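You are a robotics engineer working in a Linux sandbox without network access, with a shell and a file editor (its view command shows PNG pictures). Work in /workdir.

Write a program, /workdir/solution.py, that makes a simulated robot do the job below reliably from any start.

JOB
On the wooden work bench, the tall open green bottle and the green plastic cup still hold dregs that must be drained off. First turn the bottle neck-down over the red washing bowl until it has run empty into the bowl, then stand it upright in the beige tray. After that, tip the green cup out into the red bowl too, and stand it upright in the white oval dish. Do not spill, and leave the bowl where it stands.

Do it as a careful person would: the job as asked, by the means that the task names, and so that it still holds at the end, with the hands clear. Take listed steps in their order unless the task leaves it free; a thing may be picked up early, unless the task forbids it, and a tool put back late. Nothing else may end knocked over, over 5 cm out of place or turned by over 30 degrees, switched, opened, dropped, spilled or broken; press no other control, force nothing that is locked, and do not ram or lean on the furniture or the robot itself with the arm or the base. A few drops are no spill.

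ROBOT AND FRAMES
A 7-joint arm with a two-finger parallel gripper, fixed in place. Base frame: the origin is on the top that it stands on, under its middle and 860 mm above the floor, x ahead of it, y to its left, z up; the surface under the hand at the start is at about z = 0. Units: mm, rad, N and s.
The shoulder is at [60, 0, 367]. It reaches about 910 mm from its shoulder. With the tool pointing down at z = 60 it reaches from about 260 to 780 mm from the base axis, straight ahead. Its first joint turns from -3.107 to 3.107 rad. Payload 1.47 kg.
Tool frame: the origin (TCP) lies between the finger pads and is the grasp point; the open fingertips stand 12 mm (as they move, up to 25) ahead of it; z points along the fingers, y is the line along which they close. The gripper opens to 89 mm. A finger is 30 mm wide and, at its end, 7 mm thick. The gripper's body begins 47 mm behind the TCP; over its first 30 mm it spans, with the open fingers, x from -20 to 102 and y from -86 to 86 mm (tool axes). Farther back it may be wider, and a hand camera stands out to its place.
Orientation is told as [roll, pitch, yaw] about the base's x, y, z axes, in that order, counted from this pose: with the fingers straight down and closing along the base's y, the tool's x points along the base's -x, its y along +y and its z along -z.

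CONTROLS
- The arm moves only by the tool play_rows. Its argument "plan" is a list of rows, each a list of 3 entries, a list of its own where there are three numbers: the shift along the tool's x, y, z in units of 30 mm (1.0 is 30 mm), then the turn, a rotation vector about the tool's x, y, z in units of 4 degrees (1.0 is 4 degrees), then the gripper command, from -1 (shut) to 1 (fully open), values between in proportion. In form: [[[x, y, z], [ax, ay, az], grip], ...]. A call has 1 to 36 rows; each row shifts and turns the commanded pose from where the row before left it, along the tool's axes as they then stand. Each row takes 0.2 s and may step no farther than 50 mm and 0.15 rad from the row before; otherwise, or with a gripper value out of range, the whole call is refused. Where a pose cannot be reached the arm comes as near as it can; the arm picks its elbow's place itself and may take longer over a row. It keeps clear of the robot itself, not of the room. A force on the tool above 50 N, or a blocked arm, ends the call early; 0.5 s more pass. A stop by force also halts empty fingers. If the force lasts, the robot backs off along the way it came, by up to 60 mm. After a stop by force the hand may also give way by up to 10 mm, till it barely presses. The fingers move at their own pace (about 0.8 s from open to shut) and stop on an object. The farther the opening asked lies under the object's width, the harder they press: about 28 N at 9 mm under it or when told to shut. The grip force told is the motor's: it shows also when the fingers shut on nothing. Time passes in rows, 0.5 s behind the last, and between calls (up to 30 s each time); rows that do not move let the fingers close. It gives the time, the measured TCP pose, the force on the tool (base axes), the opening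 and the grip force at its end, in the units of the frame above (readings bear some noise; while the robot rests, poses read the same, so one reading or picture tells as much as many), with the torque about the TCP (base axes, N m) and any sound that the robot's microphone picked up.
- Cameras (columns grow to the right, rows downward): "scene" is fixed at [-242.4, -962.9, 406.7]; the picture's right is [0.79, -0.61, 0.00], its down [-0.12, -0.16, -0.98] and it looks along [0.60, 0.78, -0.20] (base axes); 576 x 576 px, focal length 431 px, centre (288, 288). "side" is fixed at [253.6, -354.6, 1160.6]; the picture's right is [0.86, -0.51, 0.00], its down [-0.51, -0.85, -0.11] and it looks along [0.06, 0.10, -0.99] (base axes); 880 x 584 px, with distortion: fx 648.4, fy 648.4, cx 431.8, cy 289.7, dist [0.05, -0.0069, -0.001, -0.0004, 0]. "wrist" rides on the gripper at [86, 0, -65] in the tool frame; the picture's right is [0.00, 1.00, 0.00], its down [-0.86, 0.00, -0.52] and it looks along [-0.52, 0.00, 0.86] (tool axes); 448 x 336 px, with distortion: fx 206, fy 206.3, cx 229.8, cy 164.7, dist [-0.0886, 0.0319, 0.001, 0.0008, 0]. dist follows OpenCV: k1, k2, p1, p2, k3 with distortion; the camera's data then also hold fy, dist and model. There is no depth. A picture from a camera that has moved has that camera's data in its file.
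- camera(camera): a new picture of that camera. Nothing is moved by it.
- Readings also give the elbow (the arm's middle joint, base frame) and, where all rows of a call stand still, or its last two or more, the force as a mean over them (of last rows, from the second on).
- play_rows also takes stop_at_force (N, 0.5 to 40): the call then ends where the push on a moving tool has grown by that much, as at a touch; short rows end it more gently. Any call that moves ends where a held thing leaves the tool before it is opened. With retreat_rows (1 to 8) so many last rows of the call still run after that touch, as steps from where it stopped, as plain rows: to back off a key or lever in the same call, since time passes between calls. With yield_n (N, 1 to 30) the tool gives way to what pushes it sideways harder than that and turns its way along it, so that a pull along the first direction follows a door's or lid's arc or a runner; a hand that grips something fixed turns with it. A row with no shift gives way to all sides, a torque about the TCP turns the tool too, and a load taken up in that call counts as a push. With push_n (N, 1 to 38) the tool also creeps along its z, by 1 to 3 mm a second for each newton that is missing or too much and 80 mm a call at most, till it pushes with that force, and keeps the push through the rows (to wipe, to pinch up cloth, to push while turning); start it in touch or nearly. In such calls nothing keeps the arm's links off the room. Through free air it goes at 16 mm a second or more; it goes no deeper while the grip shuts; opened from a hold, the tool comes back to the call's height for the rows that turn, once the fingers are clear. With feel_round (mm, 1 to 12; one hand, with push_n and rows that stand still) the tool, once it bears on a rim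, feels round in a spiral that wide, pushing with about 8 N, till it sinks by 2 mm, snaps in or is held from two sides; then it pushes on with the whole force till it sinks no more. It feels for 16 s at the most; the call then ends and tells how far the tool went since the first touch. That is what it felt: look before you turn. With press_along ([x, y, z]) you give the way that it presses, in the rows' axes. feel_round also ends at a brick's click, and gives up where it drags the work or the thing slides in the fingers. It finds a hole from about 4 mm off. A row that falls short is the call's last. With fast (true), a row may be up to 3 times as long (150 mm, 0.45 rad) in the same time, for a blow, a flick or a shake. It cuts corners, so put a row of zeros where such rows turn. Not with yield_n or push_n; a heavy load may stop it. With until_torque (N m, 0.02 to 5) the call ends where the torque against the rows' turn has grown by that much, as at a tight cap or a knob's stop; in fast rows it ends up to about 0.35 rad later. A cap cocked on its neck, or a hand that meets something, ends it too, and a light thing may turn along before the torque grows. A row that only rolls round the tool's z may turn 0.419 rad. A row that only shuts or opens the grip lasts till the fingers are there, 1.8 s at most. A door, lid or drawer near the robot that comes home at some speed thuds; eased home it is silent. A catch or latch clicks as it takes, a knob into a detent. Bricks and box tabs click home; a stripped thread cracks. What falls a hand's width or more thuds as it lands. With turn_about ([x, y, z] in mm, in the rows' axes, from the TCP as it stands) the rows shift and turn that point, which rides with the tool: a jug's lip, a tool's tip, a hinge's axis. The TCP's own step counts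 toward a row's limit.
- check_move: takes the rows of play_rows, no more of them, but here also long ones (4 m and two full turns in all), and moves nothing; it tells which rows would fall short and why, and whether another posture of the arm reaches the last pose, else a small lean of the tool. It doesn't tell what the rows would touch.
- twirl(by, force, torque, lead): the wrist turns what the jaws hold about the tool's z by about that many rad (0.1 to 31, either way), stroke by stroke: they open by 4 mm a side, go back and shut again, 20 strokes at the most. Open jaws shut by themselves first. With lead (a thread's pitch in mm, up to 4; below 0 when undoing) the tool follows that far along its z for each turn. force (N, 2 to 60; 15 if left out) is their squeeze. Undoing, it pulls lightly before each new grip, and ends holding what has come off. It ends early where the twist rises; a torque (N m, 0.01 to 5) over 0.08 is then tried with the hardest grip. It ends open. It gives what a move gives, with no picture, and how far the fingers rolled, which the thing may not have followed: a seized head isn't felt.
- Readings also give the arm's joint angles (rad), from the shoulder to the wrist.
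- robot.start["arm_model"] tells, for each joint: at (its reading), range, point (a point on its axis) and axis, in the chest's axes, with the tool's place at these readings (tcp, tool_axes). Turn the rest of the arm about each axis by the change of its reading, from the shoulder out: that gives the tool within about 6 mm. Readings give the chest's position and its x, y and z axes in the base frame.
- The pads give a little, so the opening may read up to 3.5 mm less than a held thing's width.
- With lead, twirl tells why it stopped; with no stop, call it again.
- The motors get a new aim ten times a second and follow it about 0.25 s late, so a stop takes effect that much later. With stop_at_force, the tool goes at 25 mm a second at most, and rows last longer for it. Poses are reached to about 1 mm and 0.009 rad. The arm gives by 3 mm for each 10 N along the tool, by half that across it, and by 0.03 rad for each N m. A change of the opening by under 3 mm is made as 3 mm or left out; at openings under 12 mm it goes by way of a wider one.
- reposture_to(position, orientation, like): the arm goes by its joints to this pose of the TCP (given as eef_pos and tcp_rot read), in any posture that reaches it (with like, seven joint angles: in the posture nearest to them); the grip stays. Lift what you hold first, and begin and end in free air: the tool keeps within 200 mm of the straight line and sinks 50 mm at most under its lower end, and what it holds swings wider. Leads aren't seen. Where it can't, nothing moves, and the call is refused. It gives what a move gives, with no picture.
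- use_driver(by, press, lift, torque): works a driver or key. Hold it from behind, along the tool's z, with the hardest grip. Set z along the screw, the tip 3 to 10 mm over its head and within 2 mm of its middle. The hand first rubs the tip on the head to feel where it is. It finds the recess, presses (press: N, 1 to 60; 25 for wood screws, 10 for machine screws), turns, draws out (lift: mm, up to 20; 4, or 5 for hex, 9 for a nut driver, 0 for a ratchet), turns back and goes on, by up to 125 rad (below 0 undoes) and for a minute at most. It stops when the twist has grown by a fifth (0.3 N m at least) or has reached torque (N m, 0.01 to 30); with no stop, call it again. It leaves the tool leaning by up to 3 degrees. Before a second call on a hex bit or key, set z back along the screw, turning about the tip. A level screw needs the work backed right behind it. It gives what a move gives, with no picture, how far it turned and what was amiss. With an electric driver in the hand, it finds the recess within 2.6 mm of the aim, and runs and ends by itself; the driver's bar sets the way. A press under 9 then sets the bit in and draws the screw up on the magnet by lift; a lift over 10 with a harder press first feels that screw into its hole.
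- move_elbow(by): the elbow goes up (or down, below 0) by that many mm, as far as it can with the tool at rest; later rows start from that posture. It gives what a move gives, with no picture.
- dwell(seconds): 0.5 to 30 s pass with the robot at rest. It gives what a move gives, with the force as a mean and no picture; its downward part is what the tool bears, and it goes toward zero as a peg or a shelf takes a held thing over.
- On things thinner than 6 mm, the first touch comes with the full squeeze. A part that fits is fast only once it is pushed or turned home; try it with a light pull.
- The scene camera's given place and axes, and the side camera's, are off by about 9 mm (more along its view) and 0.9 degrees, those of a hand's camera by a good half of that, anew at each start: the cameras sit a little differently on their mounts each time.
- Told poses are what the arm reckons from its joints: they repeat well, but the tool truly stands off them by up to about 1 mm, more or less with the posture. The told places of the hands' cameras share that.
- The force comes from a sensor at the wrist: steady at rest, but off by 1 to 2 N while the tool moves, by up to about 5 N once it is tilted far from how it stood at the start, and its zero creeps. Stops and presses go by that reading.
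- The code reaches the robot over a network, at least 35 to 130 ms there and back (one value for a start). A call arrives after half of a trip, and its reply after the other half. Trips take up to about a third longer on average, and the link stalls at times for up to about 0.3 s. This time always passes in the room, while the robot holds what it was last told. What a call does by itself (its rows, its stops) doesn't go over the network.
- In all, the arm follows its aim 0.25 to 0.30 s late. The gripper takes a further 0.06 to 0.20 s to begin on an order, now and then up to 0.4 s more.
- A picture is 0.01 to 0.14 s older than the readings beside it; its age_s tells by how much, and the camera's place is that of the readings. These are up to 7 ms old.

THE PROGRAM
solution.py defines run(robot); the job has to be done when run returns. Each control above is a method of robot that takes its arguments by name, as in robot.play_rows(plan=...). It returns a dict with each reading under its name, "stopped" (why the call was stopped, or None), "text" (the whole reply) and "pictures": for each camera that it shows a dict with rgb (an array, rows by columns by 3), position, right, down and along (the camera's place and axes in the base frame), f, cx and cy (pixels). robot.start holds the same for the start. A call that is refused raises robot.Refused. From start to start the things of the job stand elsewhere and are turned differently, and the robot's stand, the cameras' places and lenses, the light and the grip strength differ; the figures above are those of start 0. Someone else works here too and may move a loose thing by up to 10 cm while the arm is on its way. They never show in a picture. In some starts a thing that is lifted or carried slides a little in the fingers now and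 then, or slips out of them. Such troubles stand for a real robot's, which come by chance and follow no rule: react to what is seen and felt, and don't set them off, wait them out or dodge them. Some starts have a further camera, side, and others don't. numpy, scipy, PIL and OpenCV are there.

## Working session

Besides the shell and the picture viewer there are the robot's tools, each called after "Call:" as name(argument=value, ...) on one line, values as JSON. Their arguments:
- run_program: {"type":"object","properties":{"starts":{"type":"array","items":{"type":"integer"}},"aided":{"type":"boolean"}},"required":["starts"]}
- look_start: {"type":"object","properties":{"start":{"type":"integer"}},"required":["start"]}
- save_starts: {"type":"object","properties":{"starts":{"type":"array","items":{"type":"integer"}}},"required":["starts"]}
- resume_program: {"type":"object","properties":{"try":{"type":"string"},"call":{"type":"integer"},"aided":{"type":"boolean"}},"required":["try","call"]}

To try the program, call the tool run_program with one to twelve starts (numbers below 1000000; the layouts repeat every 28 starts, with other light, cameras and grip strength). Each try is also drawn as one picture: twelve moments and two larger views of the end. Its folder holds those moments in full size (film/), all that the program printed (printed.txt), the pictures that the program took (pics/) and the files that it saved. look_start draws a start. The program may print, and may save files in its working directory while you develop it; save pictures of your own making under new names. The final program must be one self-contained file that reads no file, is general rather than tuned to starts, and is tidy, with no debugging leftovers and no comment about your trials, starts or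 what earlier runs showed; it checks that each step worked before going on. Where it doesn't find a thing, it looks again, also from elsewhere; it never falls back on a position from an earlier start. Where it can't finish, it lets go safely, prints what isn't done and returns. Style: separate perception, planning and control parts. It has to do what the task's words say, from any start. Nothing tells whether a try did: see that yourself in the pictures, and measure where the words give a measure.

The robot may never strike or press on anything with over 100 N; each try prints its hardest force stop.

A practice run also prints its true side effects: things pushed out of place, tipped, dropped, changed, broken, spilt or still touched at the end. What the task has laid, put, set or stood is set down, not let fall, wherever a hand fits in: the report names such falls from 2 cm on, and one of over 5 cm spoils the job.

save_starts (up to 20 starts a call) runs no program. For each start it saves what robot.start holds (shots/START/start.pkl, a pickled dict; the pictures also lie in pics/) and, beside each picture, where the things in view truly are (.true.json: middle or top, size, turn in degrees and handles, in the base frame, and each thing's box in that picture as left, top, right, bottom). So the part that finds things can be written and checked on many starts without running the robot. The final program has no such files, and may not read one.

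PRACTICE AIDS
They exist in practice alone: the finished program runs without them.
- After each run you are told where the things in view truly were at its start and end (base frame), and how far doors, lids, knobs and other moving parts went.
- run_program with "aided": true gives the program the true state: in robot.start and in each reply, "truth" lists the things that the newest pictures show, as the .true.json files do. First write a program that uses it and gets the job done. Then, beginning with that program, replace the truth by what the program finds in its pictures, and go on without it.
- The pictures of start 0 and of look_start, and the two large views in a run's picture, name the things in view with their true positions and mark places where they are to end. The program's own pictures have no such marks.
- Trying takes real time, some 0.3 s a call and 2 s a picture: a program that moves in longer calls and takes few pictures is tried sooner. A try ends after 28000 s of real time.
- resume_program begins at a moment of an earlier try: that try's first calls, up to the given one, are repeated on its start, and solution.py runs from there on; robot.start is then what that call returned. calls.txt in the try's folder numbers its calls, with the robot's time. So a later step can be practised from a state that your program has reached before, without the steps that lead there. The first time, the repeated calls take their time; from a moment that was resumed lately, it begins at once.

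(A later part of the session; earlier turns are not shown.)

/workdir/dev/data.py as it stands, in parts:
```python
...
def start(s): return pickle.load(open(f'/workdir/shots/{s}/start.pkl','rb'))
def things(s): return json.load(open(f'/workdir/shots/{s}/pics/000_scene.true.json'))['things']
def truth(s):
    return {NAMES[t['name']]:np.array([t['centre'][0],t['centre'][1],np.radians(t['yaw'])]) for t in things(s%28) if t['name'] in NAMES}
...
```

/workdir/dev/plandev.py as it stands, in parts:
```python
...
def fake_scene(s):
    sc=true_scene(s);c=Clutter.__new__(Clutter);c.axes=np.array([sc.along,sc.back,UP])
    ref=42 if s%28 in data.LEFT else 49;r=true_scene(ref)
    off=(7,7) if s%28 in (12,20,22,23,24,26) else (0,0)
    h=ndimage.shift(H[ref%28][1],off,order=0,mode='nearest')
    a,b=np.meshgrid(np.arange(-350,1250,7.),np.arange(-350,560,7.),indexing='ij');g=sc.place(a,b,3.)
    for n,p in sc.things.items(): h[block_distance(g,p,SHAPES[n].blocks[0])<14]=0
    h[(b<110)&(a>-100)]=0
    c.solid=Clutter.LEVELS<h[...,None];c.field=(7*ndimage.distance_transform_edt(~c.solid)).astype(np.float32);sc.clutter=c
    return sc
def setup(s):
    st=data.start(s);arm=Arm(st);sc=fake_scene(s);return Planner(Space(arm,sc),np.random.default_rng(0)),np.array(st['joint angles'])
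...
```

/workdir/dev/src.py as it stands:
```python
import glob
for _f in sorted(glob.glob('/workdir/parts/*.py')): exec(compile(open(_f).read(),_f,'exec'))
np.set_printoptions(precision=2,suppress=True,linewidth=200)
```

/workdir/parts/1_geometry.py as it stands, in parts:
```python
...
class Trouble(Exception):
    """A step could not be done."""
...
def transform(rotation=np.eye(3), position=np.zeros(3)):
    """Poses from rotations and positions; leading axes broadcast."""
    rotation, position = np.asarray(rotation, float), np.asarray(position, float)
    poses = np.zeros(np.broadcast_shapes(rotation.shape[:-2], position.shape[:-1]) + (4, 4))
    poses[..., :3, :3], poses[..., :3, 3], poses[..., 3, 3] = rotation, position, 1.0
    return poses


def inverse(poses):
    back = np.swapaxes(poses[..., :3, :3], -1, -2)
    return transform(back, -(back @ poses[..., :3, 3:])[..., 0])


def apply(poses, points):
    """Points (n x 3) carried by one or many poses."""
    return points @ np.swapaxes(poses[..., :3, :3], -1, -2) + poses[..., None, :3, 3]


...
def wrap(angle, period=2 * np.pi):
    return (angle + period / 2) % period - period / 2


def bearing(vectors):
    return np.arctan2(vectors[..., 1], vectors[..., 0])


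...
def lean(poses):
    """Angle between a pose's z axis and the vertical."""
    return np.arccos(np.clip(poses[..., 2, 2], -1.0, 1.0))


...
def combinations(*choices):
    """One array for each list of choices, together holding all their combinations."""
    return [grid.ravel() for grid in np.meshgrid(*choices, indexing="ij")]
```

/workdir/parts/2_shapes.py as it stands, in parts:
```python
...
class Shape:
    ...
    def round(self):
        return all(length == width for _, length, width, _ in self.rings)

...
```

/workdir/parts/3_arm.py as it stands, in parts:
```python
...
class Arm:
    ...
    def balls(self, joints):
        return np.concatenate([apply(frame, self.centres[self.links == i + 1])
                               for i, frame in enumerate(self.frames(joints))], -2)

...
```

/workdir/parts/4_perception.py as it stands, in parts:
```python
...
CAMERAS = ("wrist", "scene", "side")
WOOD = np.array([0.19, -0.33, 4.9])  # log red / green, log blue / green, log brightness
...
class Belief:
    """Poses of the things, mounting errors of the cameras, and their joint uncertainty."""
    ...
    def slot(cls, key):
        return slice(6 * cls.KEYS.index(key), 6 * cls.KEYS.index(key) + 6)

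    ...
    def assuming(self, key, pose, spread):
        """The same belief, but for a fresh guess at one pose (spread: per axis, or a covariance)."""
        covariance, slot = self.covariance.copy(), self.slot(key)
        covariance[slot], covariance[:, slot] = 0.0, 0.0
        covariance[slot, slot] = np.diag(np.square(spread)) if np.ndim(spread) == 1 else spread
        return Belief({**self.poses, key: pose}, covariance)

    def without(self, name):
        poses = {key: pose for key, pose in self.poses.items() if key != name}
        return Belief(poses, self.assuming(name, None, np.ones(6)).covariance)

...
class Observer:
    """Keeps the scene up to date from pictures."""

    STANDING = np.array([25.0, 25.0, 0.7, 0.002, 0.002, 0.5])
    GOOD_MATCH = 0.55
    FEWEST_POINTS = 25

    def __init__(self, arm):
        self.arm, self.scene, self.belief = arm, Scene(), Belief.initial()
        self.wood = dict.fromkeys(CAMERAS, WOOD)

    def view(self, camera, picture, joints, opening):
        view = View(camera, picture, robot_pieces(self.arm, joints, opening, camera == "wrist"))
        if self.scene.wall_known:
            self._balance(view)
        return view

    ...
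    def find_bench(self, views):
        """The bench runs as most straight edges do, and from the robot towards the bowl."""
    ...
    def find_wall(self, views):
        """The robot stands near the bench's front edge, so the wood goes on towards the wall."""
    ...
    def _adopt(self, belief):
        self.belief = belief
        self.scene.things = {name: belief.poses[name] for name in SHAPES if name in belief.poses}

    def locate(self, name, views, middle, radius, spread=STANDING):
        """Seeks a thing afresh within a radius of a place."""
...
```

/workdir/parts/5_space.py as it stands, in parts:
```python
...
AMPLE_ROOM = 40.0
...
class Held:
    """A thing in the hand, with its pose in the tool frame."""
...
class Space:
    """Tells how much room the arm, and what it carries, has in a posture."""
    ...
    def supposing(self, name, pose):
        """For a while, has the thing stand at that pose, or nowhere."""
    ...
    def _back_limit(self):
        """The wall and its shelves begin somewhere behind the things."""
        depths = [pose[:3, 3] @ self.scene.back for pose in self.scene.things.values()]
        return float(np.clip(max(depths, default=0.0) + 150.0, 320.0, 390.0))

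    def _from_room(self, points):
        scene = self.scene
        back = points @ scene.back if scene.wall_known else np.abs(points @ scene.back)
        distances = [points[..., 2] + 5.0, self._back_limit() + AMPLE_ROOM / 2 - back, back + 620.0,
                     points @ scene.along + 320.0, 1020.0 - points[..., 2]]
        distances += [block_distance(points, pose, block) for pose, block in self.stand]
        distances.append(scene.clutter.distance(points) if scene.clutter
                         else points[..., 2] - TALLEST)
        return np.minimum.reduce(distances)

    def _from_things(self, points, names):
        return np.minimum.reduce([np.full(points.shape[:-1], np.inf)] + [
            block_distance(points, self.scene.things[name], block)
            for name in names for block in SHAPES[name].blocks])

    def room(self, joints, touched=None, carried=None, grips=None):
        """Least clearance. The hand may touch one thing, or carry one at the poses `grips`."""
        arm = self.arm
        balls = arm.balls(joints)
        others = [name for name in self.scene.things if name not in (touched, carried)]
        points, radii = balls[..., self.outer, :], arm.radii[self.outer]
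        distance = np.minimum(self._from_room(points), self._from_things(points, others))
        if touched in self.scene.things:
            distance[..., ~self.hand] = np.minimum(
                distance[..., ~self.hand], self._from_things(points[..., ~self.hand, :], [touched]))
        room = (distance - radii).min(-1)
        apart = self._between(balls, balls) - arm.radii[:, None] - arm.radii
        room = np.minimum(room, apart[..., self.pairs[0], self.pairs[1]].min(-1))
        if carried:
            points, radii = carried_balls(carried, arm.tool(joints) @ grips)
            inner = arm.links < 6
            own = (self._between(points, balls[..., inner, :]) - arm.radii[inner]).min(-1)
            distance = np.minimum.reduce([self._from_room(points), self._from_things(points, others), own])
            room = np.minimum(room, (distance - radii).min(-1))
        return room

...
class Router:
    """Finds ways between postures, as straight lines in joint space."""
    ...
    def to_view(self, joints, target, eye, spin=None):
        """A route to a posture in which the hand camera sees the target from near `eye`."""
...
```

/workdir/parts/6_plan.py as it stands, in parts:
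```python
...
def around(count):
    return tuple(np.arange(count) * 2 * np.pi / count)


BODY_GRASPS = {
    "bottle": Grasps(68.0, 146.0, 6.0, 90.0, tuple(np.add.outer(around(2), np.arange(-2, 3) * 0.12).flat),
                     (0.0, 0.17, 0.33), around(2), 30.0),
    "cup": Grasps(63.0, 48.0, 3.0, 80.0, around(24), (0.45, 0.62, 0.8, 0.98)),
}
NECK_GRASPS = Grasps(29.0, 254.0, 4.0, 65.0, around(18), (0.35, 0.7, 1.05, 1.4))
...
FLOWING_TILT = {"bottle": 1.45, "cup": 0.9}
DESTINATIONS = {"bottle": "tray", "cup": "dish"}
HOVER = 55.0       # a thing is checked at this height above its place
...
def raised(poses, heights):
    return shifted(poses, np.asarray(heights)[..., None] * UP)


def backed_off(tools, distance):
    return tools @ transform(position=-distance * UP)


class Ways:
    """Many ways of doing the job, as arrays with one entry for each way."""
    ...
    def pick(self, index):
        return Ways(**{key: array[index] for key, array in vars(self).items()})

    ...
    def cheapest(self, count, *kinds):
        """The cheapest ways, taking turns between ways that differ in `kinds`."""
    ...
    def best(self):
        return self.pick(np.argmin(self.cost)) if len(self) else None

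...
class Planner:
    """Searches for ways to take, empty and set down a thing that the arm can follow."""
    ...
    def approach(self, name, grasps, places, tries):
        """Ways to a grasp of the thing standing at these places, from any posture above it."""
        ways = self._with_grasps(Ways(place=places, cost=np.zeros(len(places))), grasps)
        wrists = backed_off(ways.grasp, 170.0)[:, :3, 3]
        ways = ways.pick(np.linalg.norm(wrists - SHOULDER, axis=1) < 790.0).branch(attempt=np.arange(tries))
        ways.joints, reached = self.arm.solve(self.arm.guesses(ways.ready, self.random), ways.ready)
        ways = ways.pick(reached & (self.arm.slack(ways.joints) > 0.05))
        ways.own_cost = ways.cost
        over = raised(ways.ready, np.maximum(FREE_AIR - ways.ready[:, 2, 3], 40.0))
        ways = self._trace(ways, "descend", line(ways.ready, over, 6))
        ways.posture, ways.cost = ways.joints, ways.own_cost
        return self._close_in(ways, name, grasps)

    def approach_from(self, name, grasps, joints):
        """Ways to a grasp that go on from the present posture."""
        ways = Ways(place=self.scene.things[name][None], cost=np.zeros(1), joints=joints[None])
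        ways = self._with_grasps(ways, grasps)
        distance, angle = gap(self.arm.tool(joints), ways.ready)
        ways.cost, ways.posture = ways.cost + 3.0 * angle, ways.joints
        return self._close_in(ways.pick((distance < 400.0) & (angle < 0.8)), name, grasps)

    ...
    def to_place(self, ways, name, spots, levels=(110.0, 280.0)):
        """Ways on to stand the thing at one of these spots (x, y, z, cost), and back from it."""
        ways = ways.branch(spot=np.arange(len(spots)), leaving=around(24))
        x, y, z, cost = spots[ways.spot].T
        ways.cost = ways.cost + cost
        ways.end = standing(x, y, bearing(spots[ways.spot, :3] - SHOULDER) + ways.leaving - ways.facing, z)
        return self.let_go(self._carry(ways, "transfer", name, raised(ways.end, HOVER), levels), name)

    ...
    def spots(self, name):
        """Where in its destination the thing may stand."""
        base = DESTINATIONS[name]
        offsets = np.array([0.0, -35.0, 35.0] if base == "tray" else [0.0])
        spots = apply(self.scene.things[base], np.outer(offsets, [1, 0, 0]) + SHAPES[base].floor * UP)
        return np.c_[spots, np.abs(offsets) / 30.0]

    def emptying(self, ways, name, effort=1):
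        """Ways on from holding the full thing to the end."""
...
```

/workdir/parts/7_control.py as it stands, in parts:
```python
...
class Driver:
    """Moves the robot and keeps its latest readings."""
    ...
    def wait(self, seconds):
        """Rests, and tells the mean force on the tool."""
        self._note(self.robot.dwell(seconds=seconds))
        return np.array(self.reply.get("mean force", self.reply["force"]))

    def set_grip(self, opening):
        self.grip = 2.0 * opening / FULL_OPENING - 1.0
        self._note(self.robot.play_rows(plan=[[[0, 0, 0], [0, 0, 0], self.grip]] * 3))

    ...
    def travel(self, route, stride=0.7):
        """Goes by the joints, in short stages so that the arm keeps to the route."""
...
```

```bash
cd /workdir; cat >> parts/6_plan.py <<'E'

    def finishing(self, ways, name, full, effort=1):
        """Ways on from holding the thing to the end, by way of the bowl if it is full."""
        if full:
            return self.emptying(ways, name, effort)
        return self.to_place(ways.cheapest(40 * effort, ways.facing), name, self.spots(name))

    def free_spots(self, name, count=8):
        """Clear places on the bench near the thing, at which it may stand for a moment."""
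        scene, here = self.scene, self.scene.things[name][:3, 3]
        points = scene.place(*combinations(np.arange(230.0, 800.0, 45.0),
                                           max(scene.clutter.front + 75.0, -70.0) + np.arange(0, 200, 35)))
        with self.space.supposing(name, None):
            room = self.space.distance(points + 40.0 * UP, bench=False) - 45.0
        reach = np.linalg.norm(points - SHOULDER * [1, 1, 0], axis=1)
        cost = (np.linalg.norm(points - here, axis=1) / 150.0 + 3.0 * np.maximum(1 - room / 80.0, 0) ** 2
                + ((reach - 450.0) / 220.0) ** 2)
        order = [index for index in np.argsort(cost) if room[index] > 20.0][:count]
        return np.r_[np.c_[points, cost][order], [[*here[:2], 0.0, 0.0]]]

    def turning(self, ways, name, full):
        """Ways on from holding the bottle's neck, to stand it where its body can be taken."""
        ways = self.to_place(ways.cheapest(25, ways.facing), name, self.free_spots(name), (HOVER, 130.0, 280.0))
        ways = ways.cheapest(70, ways.spot, np.round(wrap(bearing(ways.end[:, :3, 0]), np.pi) / 0.3))
        with self.space.supposing(name, None):
            after = self.approach(name, replace(BODY_GRASPS[name], bearings=around(2)), ways.end, 4)
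            after.cost = after.cost + 0.5 * ways.cost[after.origin]
            after = self.finishing(after, name, full)
        ways = ways.pick(after.origin)
        ways.cost = after.cost + 0.5 * ways.cost
        return ways
E
python - <<'E'
s=open('parts/6_plan.py').read()
s=s.replace("Ways(place=places, cost=np.zeros(len(places))), grasps)","Ways(place=places, origin=np.arange(len(places)),\n                                      cost=np.zeros(len(places))), grasps)")
open('parts/6_plan.py','w').write(s)
s=open('parts/5_space.py').read()
s=s.replace('''    def _from_room(self, points):''','''    def _from_room(self, points, bench=True):''')
s=s.replace('''distances = [points[..., 2] + 5.0, self._back_limit() + AMPLE_ROOM / 2 - back, back + 620.0,
                     points @ scene.along + 320.0, 1020.0 - points[..., 2]]''','''distances = [self._back_limit() + AMPLE_ROOM / 2 - back, back + 620.0,
                     points @ scene.along + 320.0, 1020.0 - points[..., 2]]
        distances += [points[..., 2] + 5.0] * bench''')
s=s.replace('''    def room(self, joints,''','''    def distance(self, points, bench=True):
        return np.minimum(self._from_room(points, bench), self._from_things(points, self.scene.things))

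    def room(self, joints,''')
open('parts/5_space.py','w').write(s)

s=open('parts/4_perception.py').read()
s=s.replace('''    def without(self, name):''','''    def loosened(self, key, spread):
        covariance = self.covariance.copy()
        covariance[self.slot(key), self.slot(key)] += np.diag(np.square(spread))
        return Belief(self.poses, covariance)

    def without(self, name):''')
s+='''
    def follow(self, name, views):
        """Checks a standing thing. Tells how far it has moved, or None if it is not to be found."""
        before = self.belief.poses[name]
        belief, matches = self.belief.loosened(name, self.DRIFT).fitted(views, [name], (10.0, 6.0, 4.0))
        share, count = self.matches[name] = matches[name]
        if count < self.FEWEST_POINTS:
            return 0.0
        if share > self.GOOD_MATCH:
            self._adopt(belief)
        elif not self.locate(name, views, before[:3, 3], 150.0):
            return None
        return self.shift(name, before)

    def shift(self, name, before):
        """How far a thing's outline lies from where it did at that pose."""
        now, shape = self.belief.poses[name], SHAPES[name]
        twist = abs(wrap(bearing(now[:3, 0]) - bearing(before[:3, 0]), np.pi)) * (not shape.round)
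        return np.linalg.norm(now[:2, 3] - before[:2, 3]) + 0.5 * twist * shape.blocks[0][0]

    def in_hand(self, name, views, tool, grip):
        """The thing's pose in the tool frame, as it may have slid; None if it is not there."""
        back = inverse(grip)
        motions = np.block([[back[:3, :3], np.cross(back[:3, 3], back[:3, :3].T).T],
                            [np.zeros((3, 3)), back[:3, :3]]])
        spread = motions @ np.diag(np.square(self.SLIDE)) @ motions.T
        belief = self.belief.assuming(name, tool @ grip, spread)
        fitted, matches = belief.fitted(views, [name], (20.0, 12.0, 6.0, 3.0))
        share, count = self.matches[name] = matches[name]
        found = share > self.GOOD_MATCH - 0.1 and count >= self.FEWEST_POINTS
        self._adopt(fitted if found else belief)
        return inverse(tool) @ self.belief.poses[name] if found else None

    def expect(self, name, pose):
        """Notes where the hand has left a thing."""
        self._adopt(self.belief.assuming(name, pose, self.SETTLED))
'''
s=s.replace('''    GOOD_MATCH = 0.55''','''    SETTLED = np.array([4.0, 4.0, 2.0, 0.03, 0.03, 0.08])
    DRIFT = np.array([1.5, 1.5, 0.1, 0.0005, 0.0005, 0.015])
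    SLIDE = np.array([7.0, 0.8, 5.0, 0.012, 0.08, 0.012])  # in the tool's axes
    GOOD_MATCH = 0.55''')
s=s.replace("        self.wood = dict.fromkeys(CAMERAS, WOOD)\n","        self.wood = dict.fromkeys(CAMERAS, WOOD)\n        self.matches = {}\n")
open('parts/4_perception.py','w').write(s)
E
cat > parts/8_job.py <<'E'
# ======================================================================================
# The job
# ======================================================================================

# Looks over the bench: (target, eye) as (along, back, up), and the camera's spin against the bench.
FIRST_LOOK = ((400, 0, 40), (350, 0, 560), 0.0)
SURVEY_LOOKS = (((760, 70, 40), (700, 40, 540), np.pi / 2), ((520, 110, 40), (520, -300, 450), None),
                ((380, 60, 40), (620, 120, 500), None))
SQUEEZE = {"bottle": 14.0, "cup": 9.0}  # how far under the width the fingers are told to close


class Setback(Trouble):
    """A step went wrong in a way that a new attempt may mend."""


def note(*parts):
    pass


class Job:
    def __init__(self, robot):
        self.robot, self.arm = robot, Arm(robot.start)
        self.driver, self.observer = Driver(robot, self.arm), Observer(self.arm)
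        self.scene = self.observer.scene
        self.space, random = Space(self.arm, self.scene), np.random.default_rng(0)
        self.router, self.planner = Router(self.space, random), Planner(self.space, random)
        self.fixed_cameras = [camera for camera in CAMERAS[1:] if camera in robot.start["pictures"]]
        self.held = None
        self.emptied, self.placed = set(), set()

    # ---- moving

    def move(self, path, **pace):
        stopped = self.driver.follow(path, **pace)
        if stopped:
            raise Setback(stopped)

    def go_to(self, find_route):
        """Follows a route, and asks for a new one whenever the arm has left it."""
        for _ in range(5):
            route = find_route(self.driver.joints)
            if route is None:
                return False
            stopped = self.driver.travel(route)
            note("travel", len(route), stopped)
            if not stopped:
                return True
        return False

    def rise(self):
        """Takes the empty hand straight up, out from among the things."""
        lowest = (self.arm.balls(self.driver.joints)[:, 2] - self.arm.radii)[self.arm.links == HAND].min()
        if lowest < TALLEST:
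            self.driver.follow([raised(self.driver.pose, TALLEST + 20.0 - lowest)])

    # ---- looking

    def views(self, cameras):
        return [self.observer.view(camera, self.driver.picture(camera), self.driver.joints,
                                   self.driver.opening) for camera in cameras]

    def view_from(self, target, eye, spin=None):
        self.go_to(lambda joints: self.router.to_view(joints, target, eye, spin))
        return self.views(["wrist"])

    def survey(self):
        scene, driver = self.scene, self.driver
        views = [self.observer.view(camera, picture, driver.joints, driver.opening)
                 for camera, picture in self.robot.start["pictures"].items() if camera in CAMERAS]
        self.observer.find_bench(views)
        self.rise()
        for target, eye, spin in (FIRST_LOOK,) + SURVEY_LOOKS:
            views += self.view_from(scene.place(*target), scene.place(*eye),
                                    None if spin is None else bearing(scene.along) + spin)
            if not scene.wall_known:
                self.observer.find_wall(views)
        missing = self.observer.survey(views)
        note("survey", missing)
        for name in missing:
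            self.look_for(name)

    def look_for(self, name):
        """Looks at a thing's place from above, and over the whole bench if it is not there."""
        scene, views = self.scene, []
        known = [scene.things[name][:3, 3]] * 2 if name in scene.things else []
        for index, place in enumerate(known + [scene.place(along, 60.0) for along in (300, 550, 800)]):
            offset = scene.place(90.0 if index % 2 else -90.0, -140.0 if index % 2 else -20.0, 480.0)
            views += self.view_from(place + 60.0 * UP, place * [1, 1, 0] + offset)
            if index and self.observer.locate(name, views, place, 400.0):
                return
        raise Trouble(f"the {name} is not to be found")

    def check(self, cameras=("wrist",), needed=()):
        """Updates the scene and the grip from new pictures. Tells how far each thing has moved."""
        views, held, tool = self.views(cameras), self.held, self.driver.pose
        if held:
            grip = self.observer.in_hand(held.name, views, tool, held.pose)
            if grip is None:
                note("not seen in hand")
            else:
                self.held = Held(held.name, grip)
        shifts = {name: self.observer.follow(name, views) for name in SHAPES
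                  if not (held and name == held.name)}
        note("check", cameras, shifts)
        for name in needed:
            if shifts[name] is None:
                raise Setback(f"the {name} is not where it was")
        return shifts

    # ---- taking

    def plan_taking(self, name):
        """The best grasp family and way; the bottle may first have to be turned by its neck."""
        planner, full, place = self.planner, name not in self.emptied, self.scene.things[name][None]
        for effort in (1, 3):
            grasps = BODY_GRASPS[name]
            way = planner.finishing(planner.approach(name, grasps, place, 12 * effort), name, full, effort).best()
            if name == "bottle" and (way is None or way.cost > 16.0):
                other = planner.turning(planner.approach(name, NECK_GRASPS, place, 5 * effort), name, full).best()
                if other is not None and (way is None or other.cost + 4.0 < way.cost):
                    grasps, way = NECK_GRASPS, other
            if way is not None:
                return grasps, way
        raise Trouble(f"the arm has no way to take the {name}")

    def take(self, name):
        """Grasps and lifts the thing. Tells the grasp family."""
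        planner, driver, full = self.planner, self.driver, name not in self.emptied
        grasps, way = self.plan_taking(name)
        note("plan", name, grasps is NECK_GRASPS, way)
        posture = way.posture
        if not self.go_to(lambda joints: self.router.route(joints, posture)):
            raise Setback(f"the arm did not get to the {name}")
        self.check(["wrist"], [name])
        ways = planner.approach_from(name, grasps, driver.joints)
        way = (planner.turning if grasps is NECK_GRASPS else planner.finishing)(ways, name, full).best()
        if way is None:
            raise Setback(f"no way to the {name} from here")
        note("replan", name, grasps is NECK_GRASPS, way)
        self.move(way.descend)
        for distance in (0.6 * grasps.run_up, 0.0):
            self.check(["wrist"], [name])
            if self.observer.shift(name, way.place) > 15.0:
                raise Setback(f"the {name} has been moved")
            place = self.scene.things[name]
            if SHAPES[name].round:
                place = transform(way.place[:3, :3], place[:3, 3])
            self.move([backed_off(place @ inverse(way.grip), distance)], speed=60.0)
        driver.set_grip(grasps.width - SQUEEZE[name])
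        note("gripped", driver.opening, driver.reply["finger_force"])
        if abs(driver.opening - grasps.width) > 7.0:
            raise Setback(f"the fingers missed the {name}")
        grip = inverse(driver.pose) @ place
        grip[1, 3] = way.grip[1, 3]
        self.held = Held(name, grip)
        self.move([raised(driver.pose, HOVER)], speed=60.0)
        return grasps

    # ---- pouring and placing

    def holding(self):
        return self.planner.holding(self.driver.joints, self.held.pose)

    def pour(self, name):
        planner, driver = self.planner, self.driver
        self.check(["wrist"] + self.fixed_cameras)
        for _ in range(4):
            way = planner.emptying(self.holding(), name).best()
            if way is None:
                raise Trouble(f"the arm has no way to empty the {name}")
            note("pour", name, way)
            self.move(way.carry)
            shifts = self.check(["wrist"] + self.fixed_cameras)
            if shifts["bowl"] is not None and shifts["bowl"] < 12.0:
                break
        else:
            raise Trouble("the bowl is not where it was")
        flowing = np.searchsorted(np.linspace(0.0, way.tilt, len(way.tipping)), FLOWING_TILT[name] - 0.2)
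        self.move(np.concatenate([way.line_up, way.tipping[1:flowing]]))
        note("force", driver.wait(1.0))
        for pose in way.tipping[flowing:]:
            self.move([pose], speed=50.0, spin=0.2)
            note("tilt", np.degrees(lean(driver.pose @ self.held.pose)), driver.wait(1.0))
        for _ in range(4):
            note("force", driver.wait(2.0))
        self.views(["wrist"] + self.fixed_cameras)
        self.move(way.tipping[::-1])
        self.emptied.add(name)

    def set_down(self, name, way):
        """Lowers the held thing by feel at the way's end, lets go and backs off."""
        driver = self.driver
        tool = way.end @ inverse(self.held.pose)
        self.move([raised(tool, 14.0)], speed=60.0)
        note("weigh", driver.wait(0.6))
        stopped = driver.follow([raised(tool, -12.0)], speed=12.0, stop_at_force=2.5)
        note("touch", stopped, (driver.pose @ self.held.pose)[:3, 3], way.end[:3, 3], driver.wait(0.6))
        if not stopped:
            raise Trouble(f"the {name} met nothing to stand on")
        self.observer.expect(name, driver.pose @ self.held.pose)
        driver.set_grip(FULL_OPENING)
        self.held = None
        away = backed_off(driver.pose, 75.0)
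        self.move([away], speed=70.0)
        self.check(["wrist"])
        self.move([raised(away, 110.0)])

    def place(self, name):
        base = DESTINATIONS[name]
        self.check(["wrist"] + self.fixed_cameras)
        for _ in range(4):
            way = self.planner.finishing(self.holding(), name, False).best()
            if way is None:
                raise Trouble(f"the arm has no way to the {base}")
            note("place", name, way)
            before = self.scene.things[base]
            self.move(way.transfer)
            shifts = self.check(["wrist"] + self.fixed_cameras)
            if shifts[base] is not None and shifts[base] < 12.0:
                break
        else:
            raise Trouble(f"the {base} is not where it was")
        way.end[:2, 3] += (self.scene.things[base] - before)[:2, 3]
        self.set_down(name, way)
        self.placed.add(name)

    def turn_by_neck(self, name):
        self.check(["wrist"])
        way = self.planner.turning(self.holding(), name, name not in self.emptied).best()
        if way is None:
            raise Trouble(f"the arm has no way to turn the {name}")
        note("turn", name, way)
        self.move(way.transfer, speed=80.0)
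        self.check(["wrist"])
        self.set_down(name, way)

    def drain(self, name):
        for _ in range(7):
            try:
                if self.take(name) is NECK_GRASPS:
                    self.turn_by_neck(name)
                    continue
                if name not in self.emptied:
                    self.pour(name)
                self.place(name)
                return
            except Setback as setback:
                note("setback", setback)
                if self.held:
                    raise
                self.driver.set_grip(FULL_OPENING)
                self.look_for(name)
        raise Trouble(f"too many attempts at the {name} failed")


def run(robot):
    job = Job(robot)
    try:
        job.survey()
        for name in DESTINATIONS:
            job.drain(name)
    except Trouble as trouble:
        print("Not done:", trouble)
E
cat > dev/harness.py <<'E'
"""Development wrapper: logs the job against the true state and saves its looks."""
import sys;sys.path.insert(0,'/workdir/dev')
import src,data,pickle,time,traceback,numpy as np
from src import *
def fmt(p):
    if isinstance(p,Ways):
        o=f'c{p.cost:.1f}'
        for k in ('skew','pitch','roll','side','tilt'):
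            if hasattr(p,k): o+=f' {k[:2]}{np.degrees(getattr(p,k)):.0f}'
        for k in ('fall','spot','level'):
            if hasattr(p,k): o+=f' {k[:2]}{getattr(p,k):.0f}'
        return o
    if isinstance(p,dict): return ' '.join(f'{k[:3]}={fmt(v)}' for k,v in p.items())
    if isinstance(p,(float,np.floating)): return f'{p:.1f}'
    if isinstance(p,(list,tuple)): return ','.join(map(fmt,p))
    return str(p)[:160]
class Spy:
    def __init__(s,robot): s._r=robot;s.start=robot.start;s.Refused=robot.Refused;s.truth={};s.n=0;s.t=0;s.looks=[];s.calls=[];s.see(robot.start)
    def see(s,r):
        s.t=r.get('time_s',s.t)
        for t in r.get('truth') or []:
            if t['name'] in data.NAMES: s.truth[data.NAMES[t['name']]]=dict(t,n=s.n)
    def __getattr__(s,k):
        def f(**a):
            s.n+=1;r=getattr(s._r,k)(**a);s.see(r)
            s.calls.append((s.n,k,{x:y for x,y in r.items() if x not in('pictures','truth')}))
            if k=='camera':
                j=s.job;s.looks.append(dict(n=s.n,cam=a['camera'],pic=r['pictures'][a['camera']],q=j.driver.joints,tool=j.driver.pose,opening=j.driver.opening,truth=r.get('truth'),held=j.held and (j.held.name,j.held.pose),poses=dict(j.observer.belief.poses),cov=j.observer.belief.covariance,wood=dict(j.observer.wood)))
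            return r
        return f
def run(robot):
    spy=Spy(robot);log=open('log.txt','w');t0=time.process_time()
    def note(*p):
        print(f'[{spy.n} {spy.t:.0f}s]',*map(fmt,p),file=log,flush=True)
        if p[0] in('check','survey'):
            j=spy.job;o='      '
            for n,P in j.scene.things.items():
                m=j.observer.matches.get(n,(0,0));o+=f' {n[:3]}({m[0]:.2f},{m[1]:.0f})'
                T=spy.truth.get(n)
                if T and T['n']>spy.n-4:
                    c=apply(P,np.array([[0,0,T['size'][2]/2]]))[0]-T['centre'];o+=f'{c[0]:.0f},{c[1]:.0f},{c[2]:.0f}'
                    if not SHAPES[n].round: o+=f",y{np.degrees(wrap(bearing(P[:3,0])-np.radians(T['yaw']),np.pi)):.0f}"
                    if n in DESTINATIONS: o+=f",t{np.degrees(lean(P)):.0f}/{T['tilt']}"
            if j.held:
                h=inverse(j.held.pose);o+=f' hand@{h[:3,3].round(0)} p{np.degrees(np.arcsin(-h[2,2])):.1f}'
            print(o,file=log,flush=True)
    src.note=note
    class J(Job):
        def __init__(s,r): spy.job=s;super().__init__(r)
    keep=src.Job;src.Job=J
    try: src.run(spy)
    except Exception: traceback.print_exc(file=log);print('CRASH',traceback.format_exc()[-200:])
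    finally: src.Job=keep
    note('end cpu',time.process_time()-t0)
    j=spy.job;c=j.scene.clutter
    pickle.dump(dict(start=robot.start,looks=spy.looks,calls=spy.calls,along=j.scene.along,back=j.scene.back,heights=c and c.solid.sum(-1)*7,front=c and c.front),open('looks.pkl','wb'))
E
cat > solution.py <<'E'
import sys; sys.path.insert(0,'/workdir/dev')
def run(robot):
    import harness
    harness.run(robot)
E
cd dev; sed -i 's/c.solid=Clutter.LEVELS/c.front=-135;c.solid=Clutter.LEVELS/' plandev.py; cat > t.py <<'E'
from plandev import *
for s in (0,3,11,12,20):
    P,q=setup(s);t=time.time();w=P.approach('bottle',NECK_GRASPS,P.scene.things['bottle'][None],5);k=len(w);w=P.turning(w,'bottle',True);b=w.best()
    print(s,k,len(w),round(time.time()-t),b is not None and (b.cost.round(1),b.pitch,b.level,P.scene.things['bottle'][:2,3],b.end[:2,3],np.degrees(wrap(bearing(b.end[:3,0])-bearing(b.place[:3,0]))).round()))
E
export OMP_NUM_THREADS=1 OPENBLAS_NUM_THREADS=1; python t.py
```

```text
0 37 407 7 (np.float64(7.9), np.float64(0.7), np.float64(55.0), array([ 620., -551.]), array([ 620., -551.]), np.float64(59.0))
3 105 457 9 (np.float64(8.3), np.float64(1.4), np.float64(55.0), array([232., 265.]), array([232., 265.]), np.float64(-88.0))
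11 62 607 7 (np.float64(10.4), np.float64(0.7), np.float64(280.0), array([ 110., -174.]), array([ 275.77, -240.42]), np.float64(-32.0))
12 41 487 7 (np.float64(7.7), np.float64(0.7), np.float64(55.0), array([ 577., -611.]), array([ 577., -611.]), np.float64(-44.0))
20 32 412 7 (np.float64(9.3), np.float64(0.7), np.float64(55.0), array([ 548., -660.]), array([ 548., -660.]), np.float64(62.0))
```

Call:
run_program(starts=[6], aided=true)

```text
start 6: the program ran to its end; ended at 267 s after 163 calls; force stops 0; side effects: dosing cup is still touched; picture: runs/009_start6/film.png
truly, at the start (base frame, mm): toilet cleaner bottle middle [383.0, 89.0, 132.0], turned -86.0 degrees; washing bowl middle [398.0, -169.0, 40.0], turned 102.0 degrees; welcome tray middle [682.0, -219.0, 18.0], turned 34.0 degrees; dosing cup middle [528.0, 104.0, 35.0], turned -177.0 degrees; soap dish middle [723.0, 25.0, 26.0], turned -5.0 degrees
truly, at the end (base frame, mm): toilet cleaner bottle middle [682.0, -217.0, 136.0], turned -74.0 degrees; washing bowl middle [398.0, -169.0, 40.0], turned 102.0 degrees; welcome tray middle [682.0, -219.0, 18.0], turned 34.0 degrees; dosing cup middle [359.0, -146.0, 172.0], turned 150.0 degrees; soap dish middle [723.0, 25.0, 26.0], turned -5.0 degrees; white toothbrush head middle [220.0, -218.0, 185.0], turned 180.0 degrees; electric toothbrush on button middle [220.0, -206.0, 115.0], slid to -0.0 (shut 0.0, open 3.0); electric toothbrush middle [220.0, -220.0, 86.0], turned 180.0 degrees; guest shampoo cap middle [120.0, -180.0, 74.0], turned -170.0 degrees; battery tester test button middle [370.0, -366.0, 19.0], slid to -0.0 (shut 0.0, open 3.0); guest shampoo bottle middle [120.0, -180.0, 39.0], turned -170.0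 degrees; battery tester middle [370.0, -400.0, 20.0], turned 180.0 degrees; guest shower gel cap middle [60.0, -210.0, 74.0], turned 165.0 degrees; battery charger charge button middle [464.0, -414.0, 19.0], slid to -0.0 (shut 0.0, open 3.0); guest shower gel bottle middle [60.0, -210.0, 39.0], turned 165.0 degrees; battery charger middle [500.0, -440.0, 40.0], turned 180.0 degrees
truly, parts that move: electric toothbrush on button slides from 0 (shut) to 3 (open) mm: -0 at the start, -0 to -0 on the way, -0 at the end; battery tester test button slides from 0 (shut) to 3 (open) mm: -0 at the start, -0 to -0 on the way, -0 at the end; battery charger charge button slides from 0 (shut) to 3 (open) mm: -0 at the start, -0 to -0 on the way, -0 at the end; ultraviolet steriliser start button slides from 0 (shut) to 3 (open) mm: -0 at the start, -0 to -0 on the way, -0 at the end; ultraviolet steriliser lid turns from 0 (shut) to 105 (open) degrees: -0 at the start, -0 to -0 on the way, -0 at the end; ultrasonic cleaner start button slides from 0 (shut) to 3 (open) mm: -0 at the start, -0 to -0 on the way, -0 at the end
Not done: the arm has no way to the dish
```

```bash
cd /workdir; cut -c1-210 runs/009_start6/log.txt
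```

```text
[3 6s] travel 1 None
[8 13s] travel 2 None
[11 16s] travel 1 None
[14 21s] travel 1 None
[15 21s] survey 
       bow(0.98,660)2,1,1 bot(0.74,545)2,1,-0,y-1,t0/0 cup(0.82,299)2,2,0,t0/0 dis(0.98,374)2,1,1,y-0 tra(0.95,551)2,1,-0,y1
[15 21s] plan bottle False c6.2 sk180 pi10 ro0 si50 ti163 fa136 sp0 le110
[18 31s] travel 1 None
[19 31s] check wrist bow=0.9 bot=1.6 cup=0.0 dis=1.4 tra=1.2
       bow(0.93,72)1,1,0 bot(0.92,107)1,2,-0,y-1,t0/0 cup(0.68,20)2,2,0,t0/0 dis(0.87,66)1,2,1,y-1 tra(0.69,74)1,3,-0,y1
[19 31s] replan bottle False c5.8 sk180 pi10 ro0 si50 ti163 fa166 sp0 le110
[21 35s] check wrist bow=1.0 bot=0.4 cup=1.7 dis=0.7 tra=0.7
       bow(0.92,41)1,-0,0 bot(0.96,166)0,2,-0,y-1,t0/0 cup(0.84,37)1,4,0,t0/0 dis(0.97,45)1,2,1,y-1 tra(0.79,81)1,2,-0,y1
[23 38s] check wrist bow=0.3 bot=0.4 cup=0.4 dis=0.4 tra=0.2
       bow(0.88,40)1,-0,0 bot(0.95,178)0,2,-0,y-1,t0/0 cup(0.86,42)2,4,0,t0/0 dis(0.95,31)0,2,1,y-1 tra(0.77,89)1,2,-1,y1
[25 42s] gripped 67.5 27.6
[29 44s] check wrist,scene,side bow=1.1 cup=1.7 dis=2.0 tra=0.3
       bow(0.97,263)1,1,0 bot(0.83,311)-0,1,1,y-5,t1/1 cup(0.84,107)2,2,-0,t0/0 dis(0.96,173)2,1,0,y0 tra(0.90,309)1,2,-1,y0 hand@[  7.   0. 146.] p8.4
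[29 44s] pour bottle c5.6 si50 ti163 fa165 sp0 le110
[33 50s] check wrist,scene,side bow=0.4 cup=0.8 dis=0.4 tra=0.1
       bow(0.96,189)1,0,0 bot(0.83,279)1,0,-0,y-4,t0/0 cup(0.85,61)1,2,-0,t0/0 dis(1.00,140)2,1,0,y0 tra(1.00,234)1,1,-1,y0 hand@[  7.   0. 146.] p8.8
[35 56s] force [ 0.05  0.31 -0.79]
[37 60s] tilt 81.3 [-0.1   0.35 -1.1 ]
[39 64s] tilt 91.7 [ 0.19  0.05 -1.17]
[41 68s] tilt 102.2 [ 0.08  0.3  -1.29]
[43 71s] tilt 111.8 [ 0.31  0.11 -1.08]
[45 75s] tilt 122.5 [ 0.04  0.13 -0.9 ]
[47 79s] tilt 132.5 [ 0.28  0.09 -1.  ]
[49 83s] tilt 142.7 [ 0.28  0.04 -1.14]
[51 87s] tilt 153.1 [ 0.17  0.1  -1.26]
[53 91s] tilt 162.8 [ 0.32 -0.11 -1.  ]
[54 93s] force [ 0.3  -0.12 -1.  ]
[55 96s] force [ 0.3  -0.12 -0.97]
[56 98s] force [ 0.3  -0.14 -0.98]
[57 101s] force [ 0.31 -0.15 -0.98]
[64 109s] check wrist,scene,side bow=0.1 cup=0.2 dis=0.1 tra=0.2
       bow(0.96,203)1,0,0 bot(0.83,283)1,-0,-0,y-4,t1/0 cup(0.88,71)1,2,-0,t0/0 dis(0.99,140)2,1,0,y0 tra(1.00,241)1,1,-1,y0 hand@[  7.   0. 146.] p9.1
[64 109s] place bottle c2.0 sp0 le110
[68 114s] check wrist,scene,side bow=0.2 cup=0.1 dis=0.4 tra=0.6
       bow(0.97,210)1,0,0 bot(0.89,313)2,1,0,y-4,t1/1 cup(0.79,101)1,2,-0,t0/0 dis(0.99,82)2,1,0,y1 tra(0.98,145)1,2,-1,y1 hand@[  8.   1. 145.] p8.5
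[70 118s] weigh [ 0.03  0.08 -0.5 ]
[72 122s] touch stopped in row 10: the force on the tool changed by as much as was asked; the commanded pose now lies on the row's line, as far along as the tool got [ 682.63 -217.03    4.89] [ 682.75 -217.31  
[75 126s] check wrist bow=0.0 bot=1.5 cup=0.0 dis=0.0 tra=2.1
       bow(0.79,6)1,0,0 bot(0.84,171)0,3,-0,y-3,t2/0 cup(0.00,0)1,2,-0,t0/0 dis(0.00,0)2,1,0,y1 tra(0.96,45)-0,3,-1,y1
[76 128s] plan cup False c9.4 sk285 pi36 ro0 si30 ti123 fa172 sp0 le110
[78 133s] travel 1 None
[79 133s] check wrist bow=0.8 bot=2.4 cup=0.5 dis=0.9 tra=1.7
       bow(0.91,109)1,1,0 bot(0.78,70)2,3,-0,y-1,t1/0 cup(0.97,43)1,2,-0,t0/0 dis(1.00,64)1,1,0,y-0 tra(0.99,69)1,2,-1,y0
[79 133s] replan cup False c9.6 sk285 pi36 ro0 si50 ti112 fa166 sp0 le110
[81 138s] check wrist bow=1.4 bot=0.0 cup=None dis=1.6 tra=0.0
       bow(0.81,59)0,-0,0 bot(0.00,6)2,3,-0,y-1,t1/0 cup(0.54,95)1,2,-0,t0/0 dis(0.91,87)2,1,0,y-1 tra(1.00,21)1,2,-1,y0
[81 138s] setback the cup is not where it was
[84 142s] travel 1 None
[87 147s] travel 1 None
[88 147s] plan cup False c9.2 sk300 pi36 ro0 si30 ti123 fa172 sp0 le110
[90 152s] travel 1 None
[91 152s] check wrist bow=1.6 bot=0.5 cup=1.6 dis=1.2 tra=0.4
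       bow(0.88,126)1,1,0 bot(0.78,66)2,3,-0,y-2,t1/0 cup(0.93,44)1,2,-0,t0/0 dis(1.00,57)1,2,0,y-1 tra(0.98,66)1,2,-1,y0
[91 152s] replan cup False c9.0 sk300 pi36 ro0 si30 ti123 fa172 sp0 le110
[93 157s] check wrist bow=1.8 bot=0.0 cup=1.9 dis=0.7 tra=0.0
       bow(0.79,34)-0,0,0 bot(0.00,0)2,3,-1,y-2,t1/0 cup(0.63,95)3,3,0,t0/0 dis(0.88,69)1,1,0,y-1 tra(0.00,0)1,2,-1,y0
[95 159s] check wrist bow=1.1 bot=0.0 cup=None dis=1.0 tra=0.0
       bow(0.72,28)-1,-0,0 bot(0.00,0)2,3,-1,y-2,t1/0 cup(0.45,115)3,3,0,t0/0 dis(0.94,77)2,1,0,y-1 tra(0.00,0)1,2,-1,y0
[95 159s] setback the cup is not where it was
[97 162s] travel 1 None
[100 167s] travel 1 None
[101 167s] plan cup False c9.0 sk285 pi46 ro0 si50 ti112 fa166 sp0 le110
[103 172s] travel 1 None
[104 172s] check wrist bow=2.4 bot=1.1 cup=1.0 dis=1.1 tra=0.3
       bow(0.94,109)1,1,0 bot(0.95,54)2,3,-1,y-1,t1/0 cup(0.95,43)1,2,0,t0/0 dis(1.00,69)1,2,0,y-1 tra(1.00,73)1,2,-1,y1
[104 172s] replan cup False c9.2 sk285 pi46 ro0 si50 ti112 fa166 sp0 le110
[106 176s] check wrist bow=0.4 bot=0.0 cup=None dis=0.4 tra=0.0
       bow(0.82,37)1,0,0 bot(0.00,0)2,3,-1,y-1,t1/0 cup(0.38,94)1,2,0,t0/0 dis(0.88,85)1,1,0,y-1 tra(0.00,0)1,2,-1,y1
[106 176s] setback the cup is not where it was
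[108 179s] travel 1 None
[111 183s] travel 1 None
[112 183s] plan cup False c9.1 sk285 pi36 ro0 si-50 ti112 fa166 sp0 le110
[113 186s] travel 1 None
[114 186s] check wrist bow=2.2 bot=1.2 cup=1.4 dis=1.5 tra=1.6
       bow(0.88,111)3,1,0 bot(0.76,67)3,3,-1,y-1,t1/0 cup(0.98,44)2,2,-0,t0/0 dis(1.00,62)2,2,0,y-1 tra(0.98,67)2,2,-1,y0
[114 186s] replan cup False c9.4 sk285 pi36 ro0 si30 ti123 fa142 sp0 le110
[116 191s] check wrist bow=2.6 bot=0.0 cup=1.4 dis=1.5 tra=0.0
       bow(0.91,49)0,0,0 bot(0.00,0)3,3,-1,y-1,t1/0 cup(0.57,95)3,3,1,t0/0 dis(0.96,105)1,1,0,y-1 tra(0.00,0)2,2,-1,y0
[118 193s] check wrist bow=0.5 bot=0.0 cup=3.2 dis=0.1 tra=0.0
       bow(0.93,43)-0,0,0 bot(0.00,0)3,3,-1,y-1,t1/0 cup(0.21,114)-0,4,3,t0/0 dis(0.95,97)1,1,0,y-1 tra(0.00,0)2,2,-1,y0
[120 197s] gripped 69.3 28.5
[124 199s] check wrist,scene,side bow=1.3 bot=2.7 dis=1.2 tra=1.4
       bow(0.94,306)1,1,0 bot(0.81,219)2,1,-0,y0,t0/0 cup(0.77,192)1,3,5,t2/0 dis(0.96,239)1,1,0,y-0 tra(0.99,240)1,2,-1,y1 hand@[-3.  5. 45.] p34.0
[124 199s] pour cup c9.0 si70 ti123 fa174 sp0 le110
[128 205s] check wrist,scene,side bow=0.2 bot=0.4 dis=0.5 tra=0.4
       bow(0.97,254)1,1,0 bot(0.85,204)2,1,-0,y0,t0/0 cup(0.81,174)2,3,6,t2/2 dis(0.99,140)2,1,0,y0 tra(1.00,223)1,1,-1,y0 hand@[-3.  5. 44.] p32.1
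[130 210s] force [ 0.1  -0.04 -1.11]
[132 214s] tilt 47.1 [-0.08  0.22 -0.96]
[134 218s] tilt 54.2 [-0.15  0.04 -0.9 ]
[136 221s] tilt 61.9 [ 0.1   0.05 -1.18]
[138 225s] tilt 70.2 [-0.17  0.05 -1.06]
[140 228s] tilt 77.4 [ 0.34  0.26 -1.03]
[142 232s] tilt 85.2 [ 0.4   0.07 -1.06]
[144 236s] tilt 92.6 [ 0.09 -0.05 -1.3 ]
[146 239s] tilt 100.6 [ 0.33 -0.31 -1.15]
[148 243s] tilt 108.3 [ 0.23  0.01 -1.16]
[150 247s] tilt 116.0 [ 0.27  0.09 -1.13]
[152 250s] tilt 123.6 [ 0.16 -0.11 -1.24]
[153 253s] force [ 0.19 -0.11 -1.2 ]
[154 255s] force [ 0.2  -0.11 -1.2 ]
[155 258s] force [ 0.19 -0.1  -1.2 ]
[156 261s] force [ 0.2  -0.08 -1.18]
[163 267s] check wrist,scene,side bow=0.1 bot=0.2 dis=0.1 tra=0.2
       bow(0.95,267)1,1,0 bot(0.85,203)2,1,-0,y0,t0/0 cup(0.76,180)3,4,7,t6/3 dis(0.99,140)2,1,0,y0 tra(1.00,218)1,1,-1,y0 hand@[-2.  5. 43.] p28.8
[163 267s] end cpu 25.2
```

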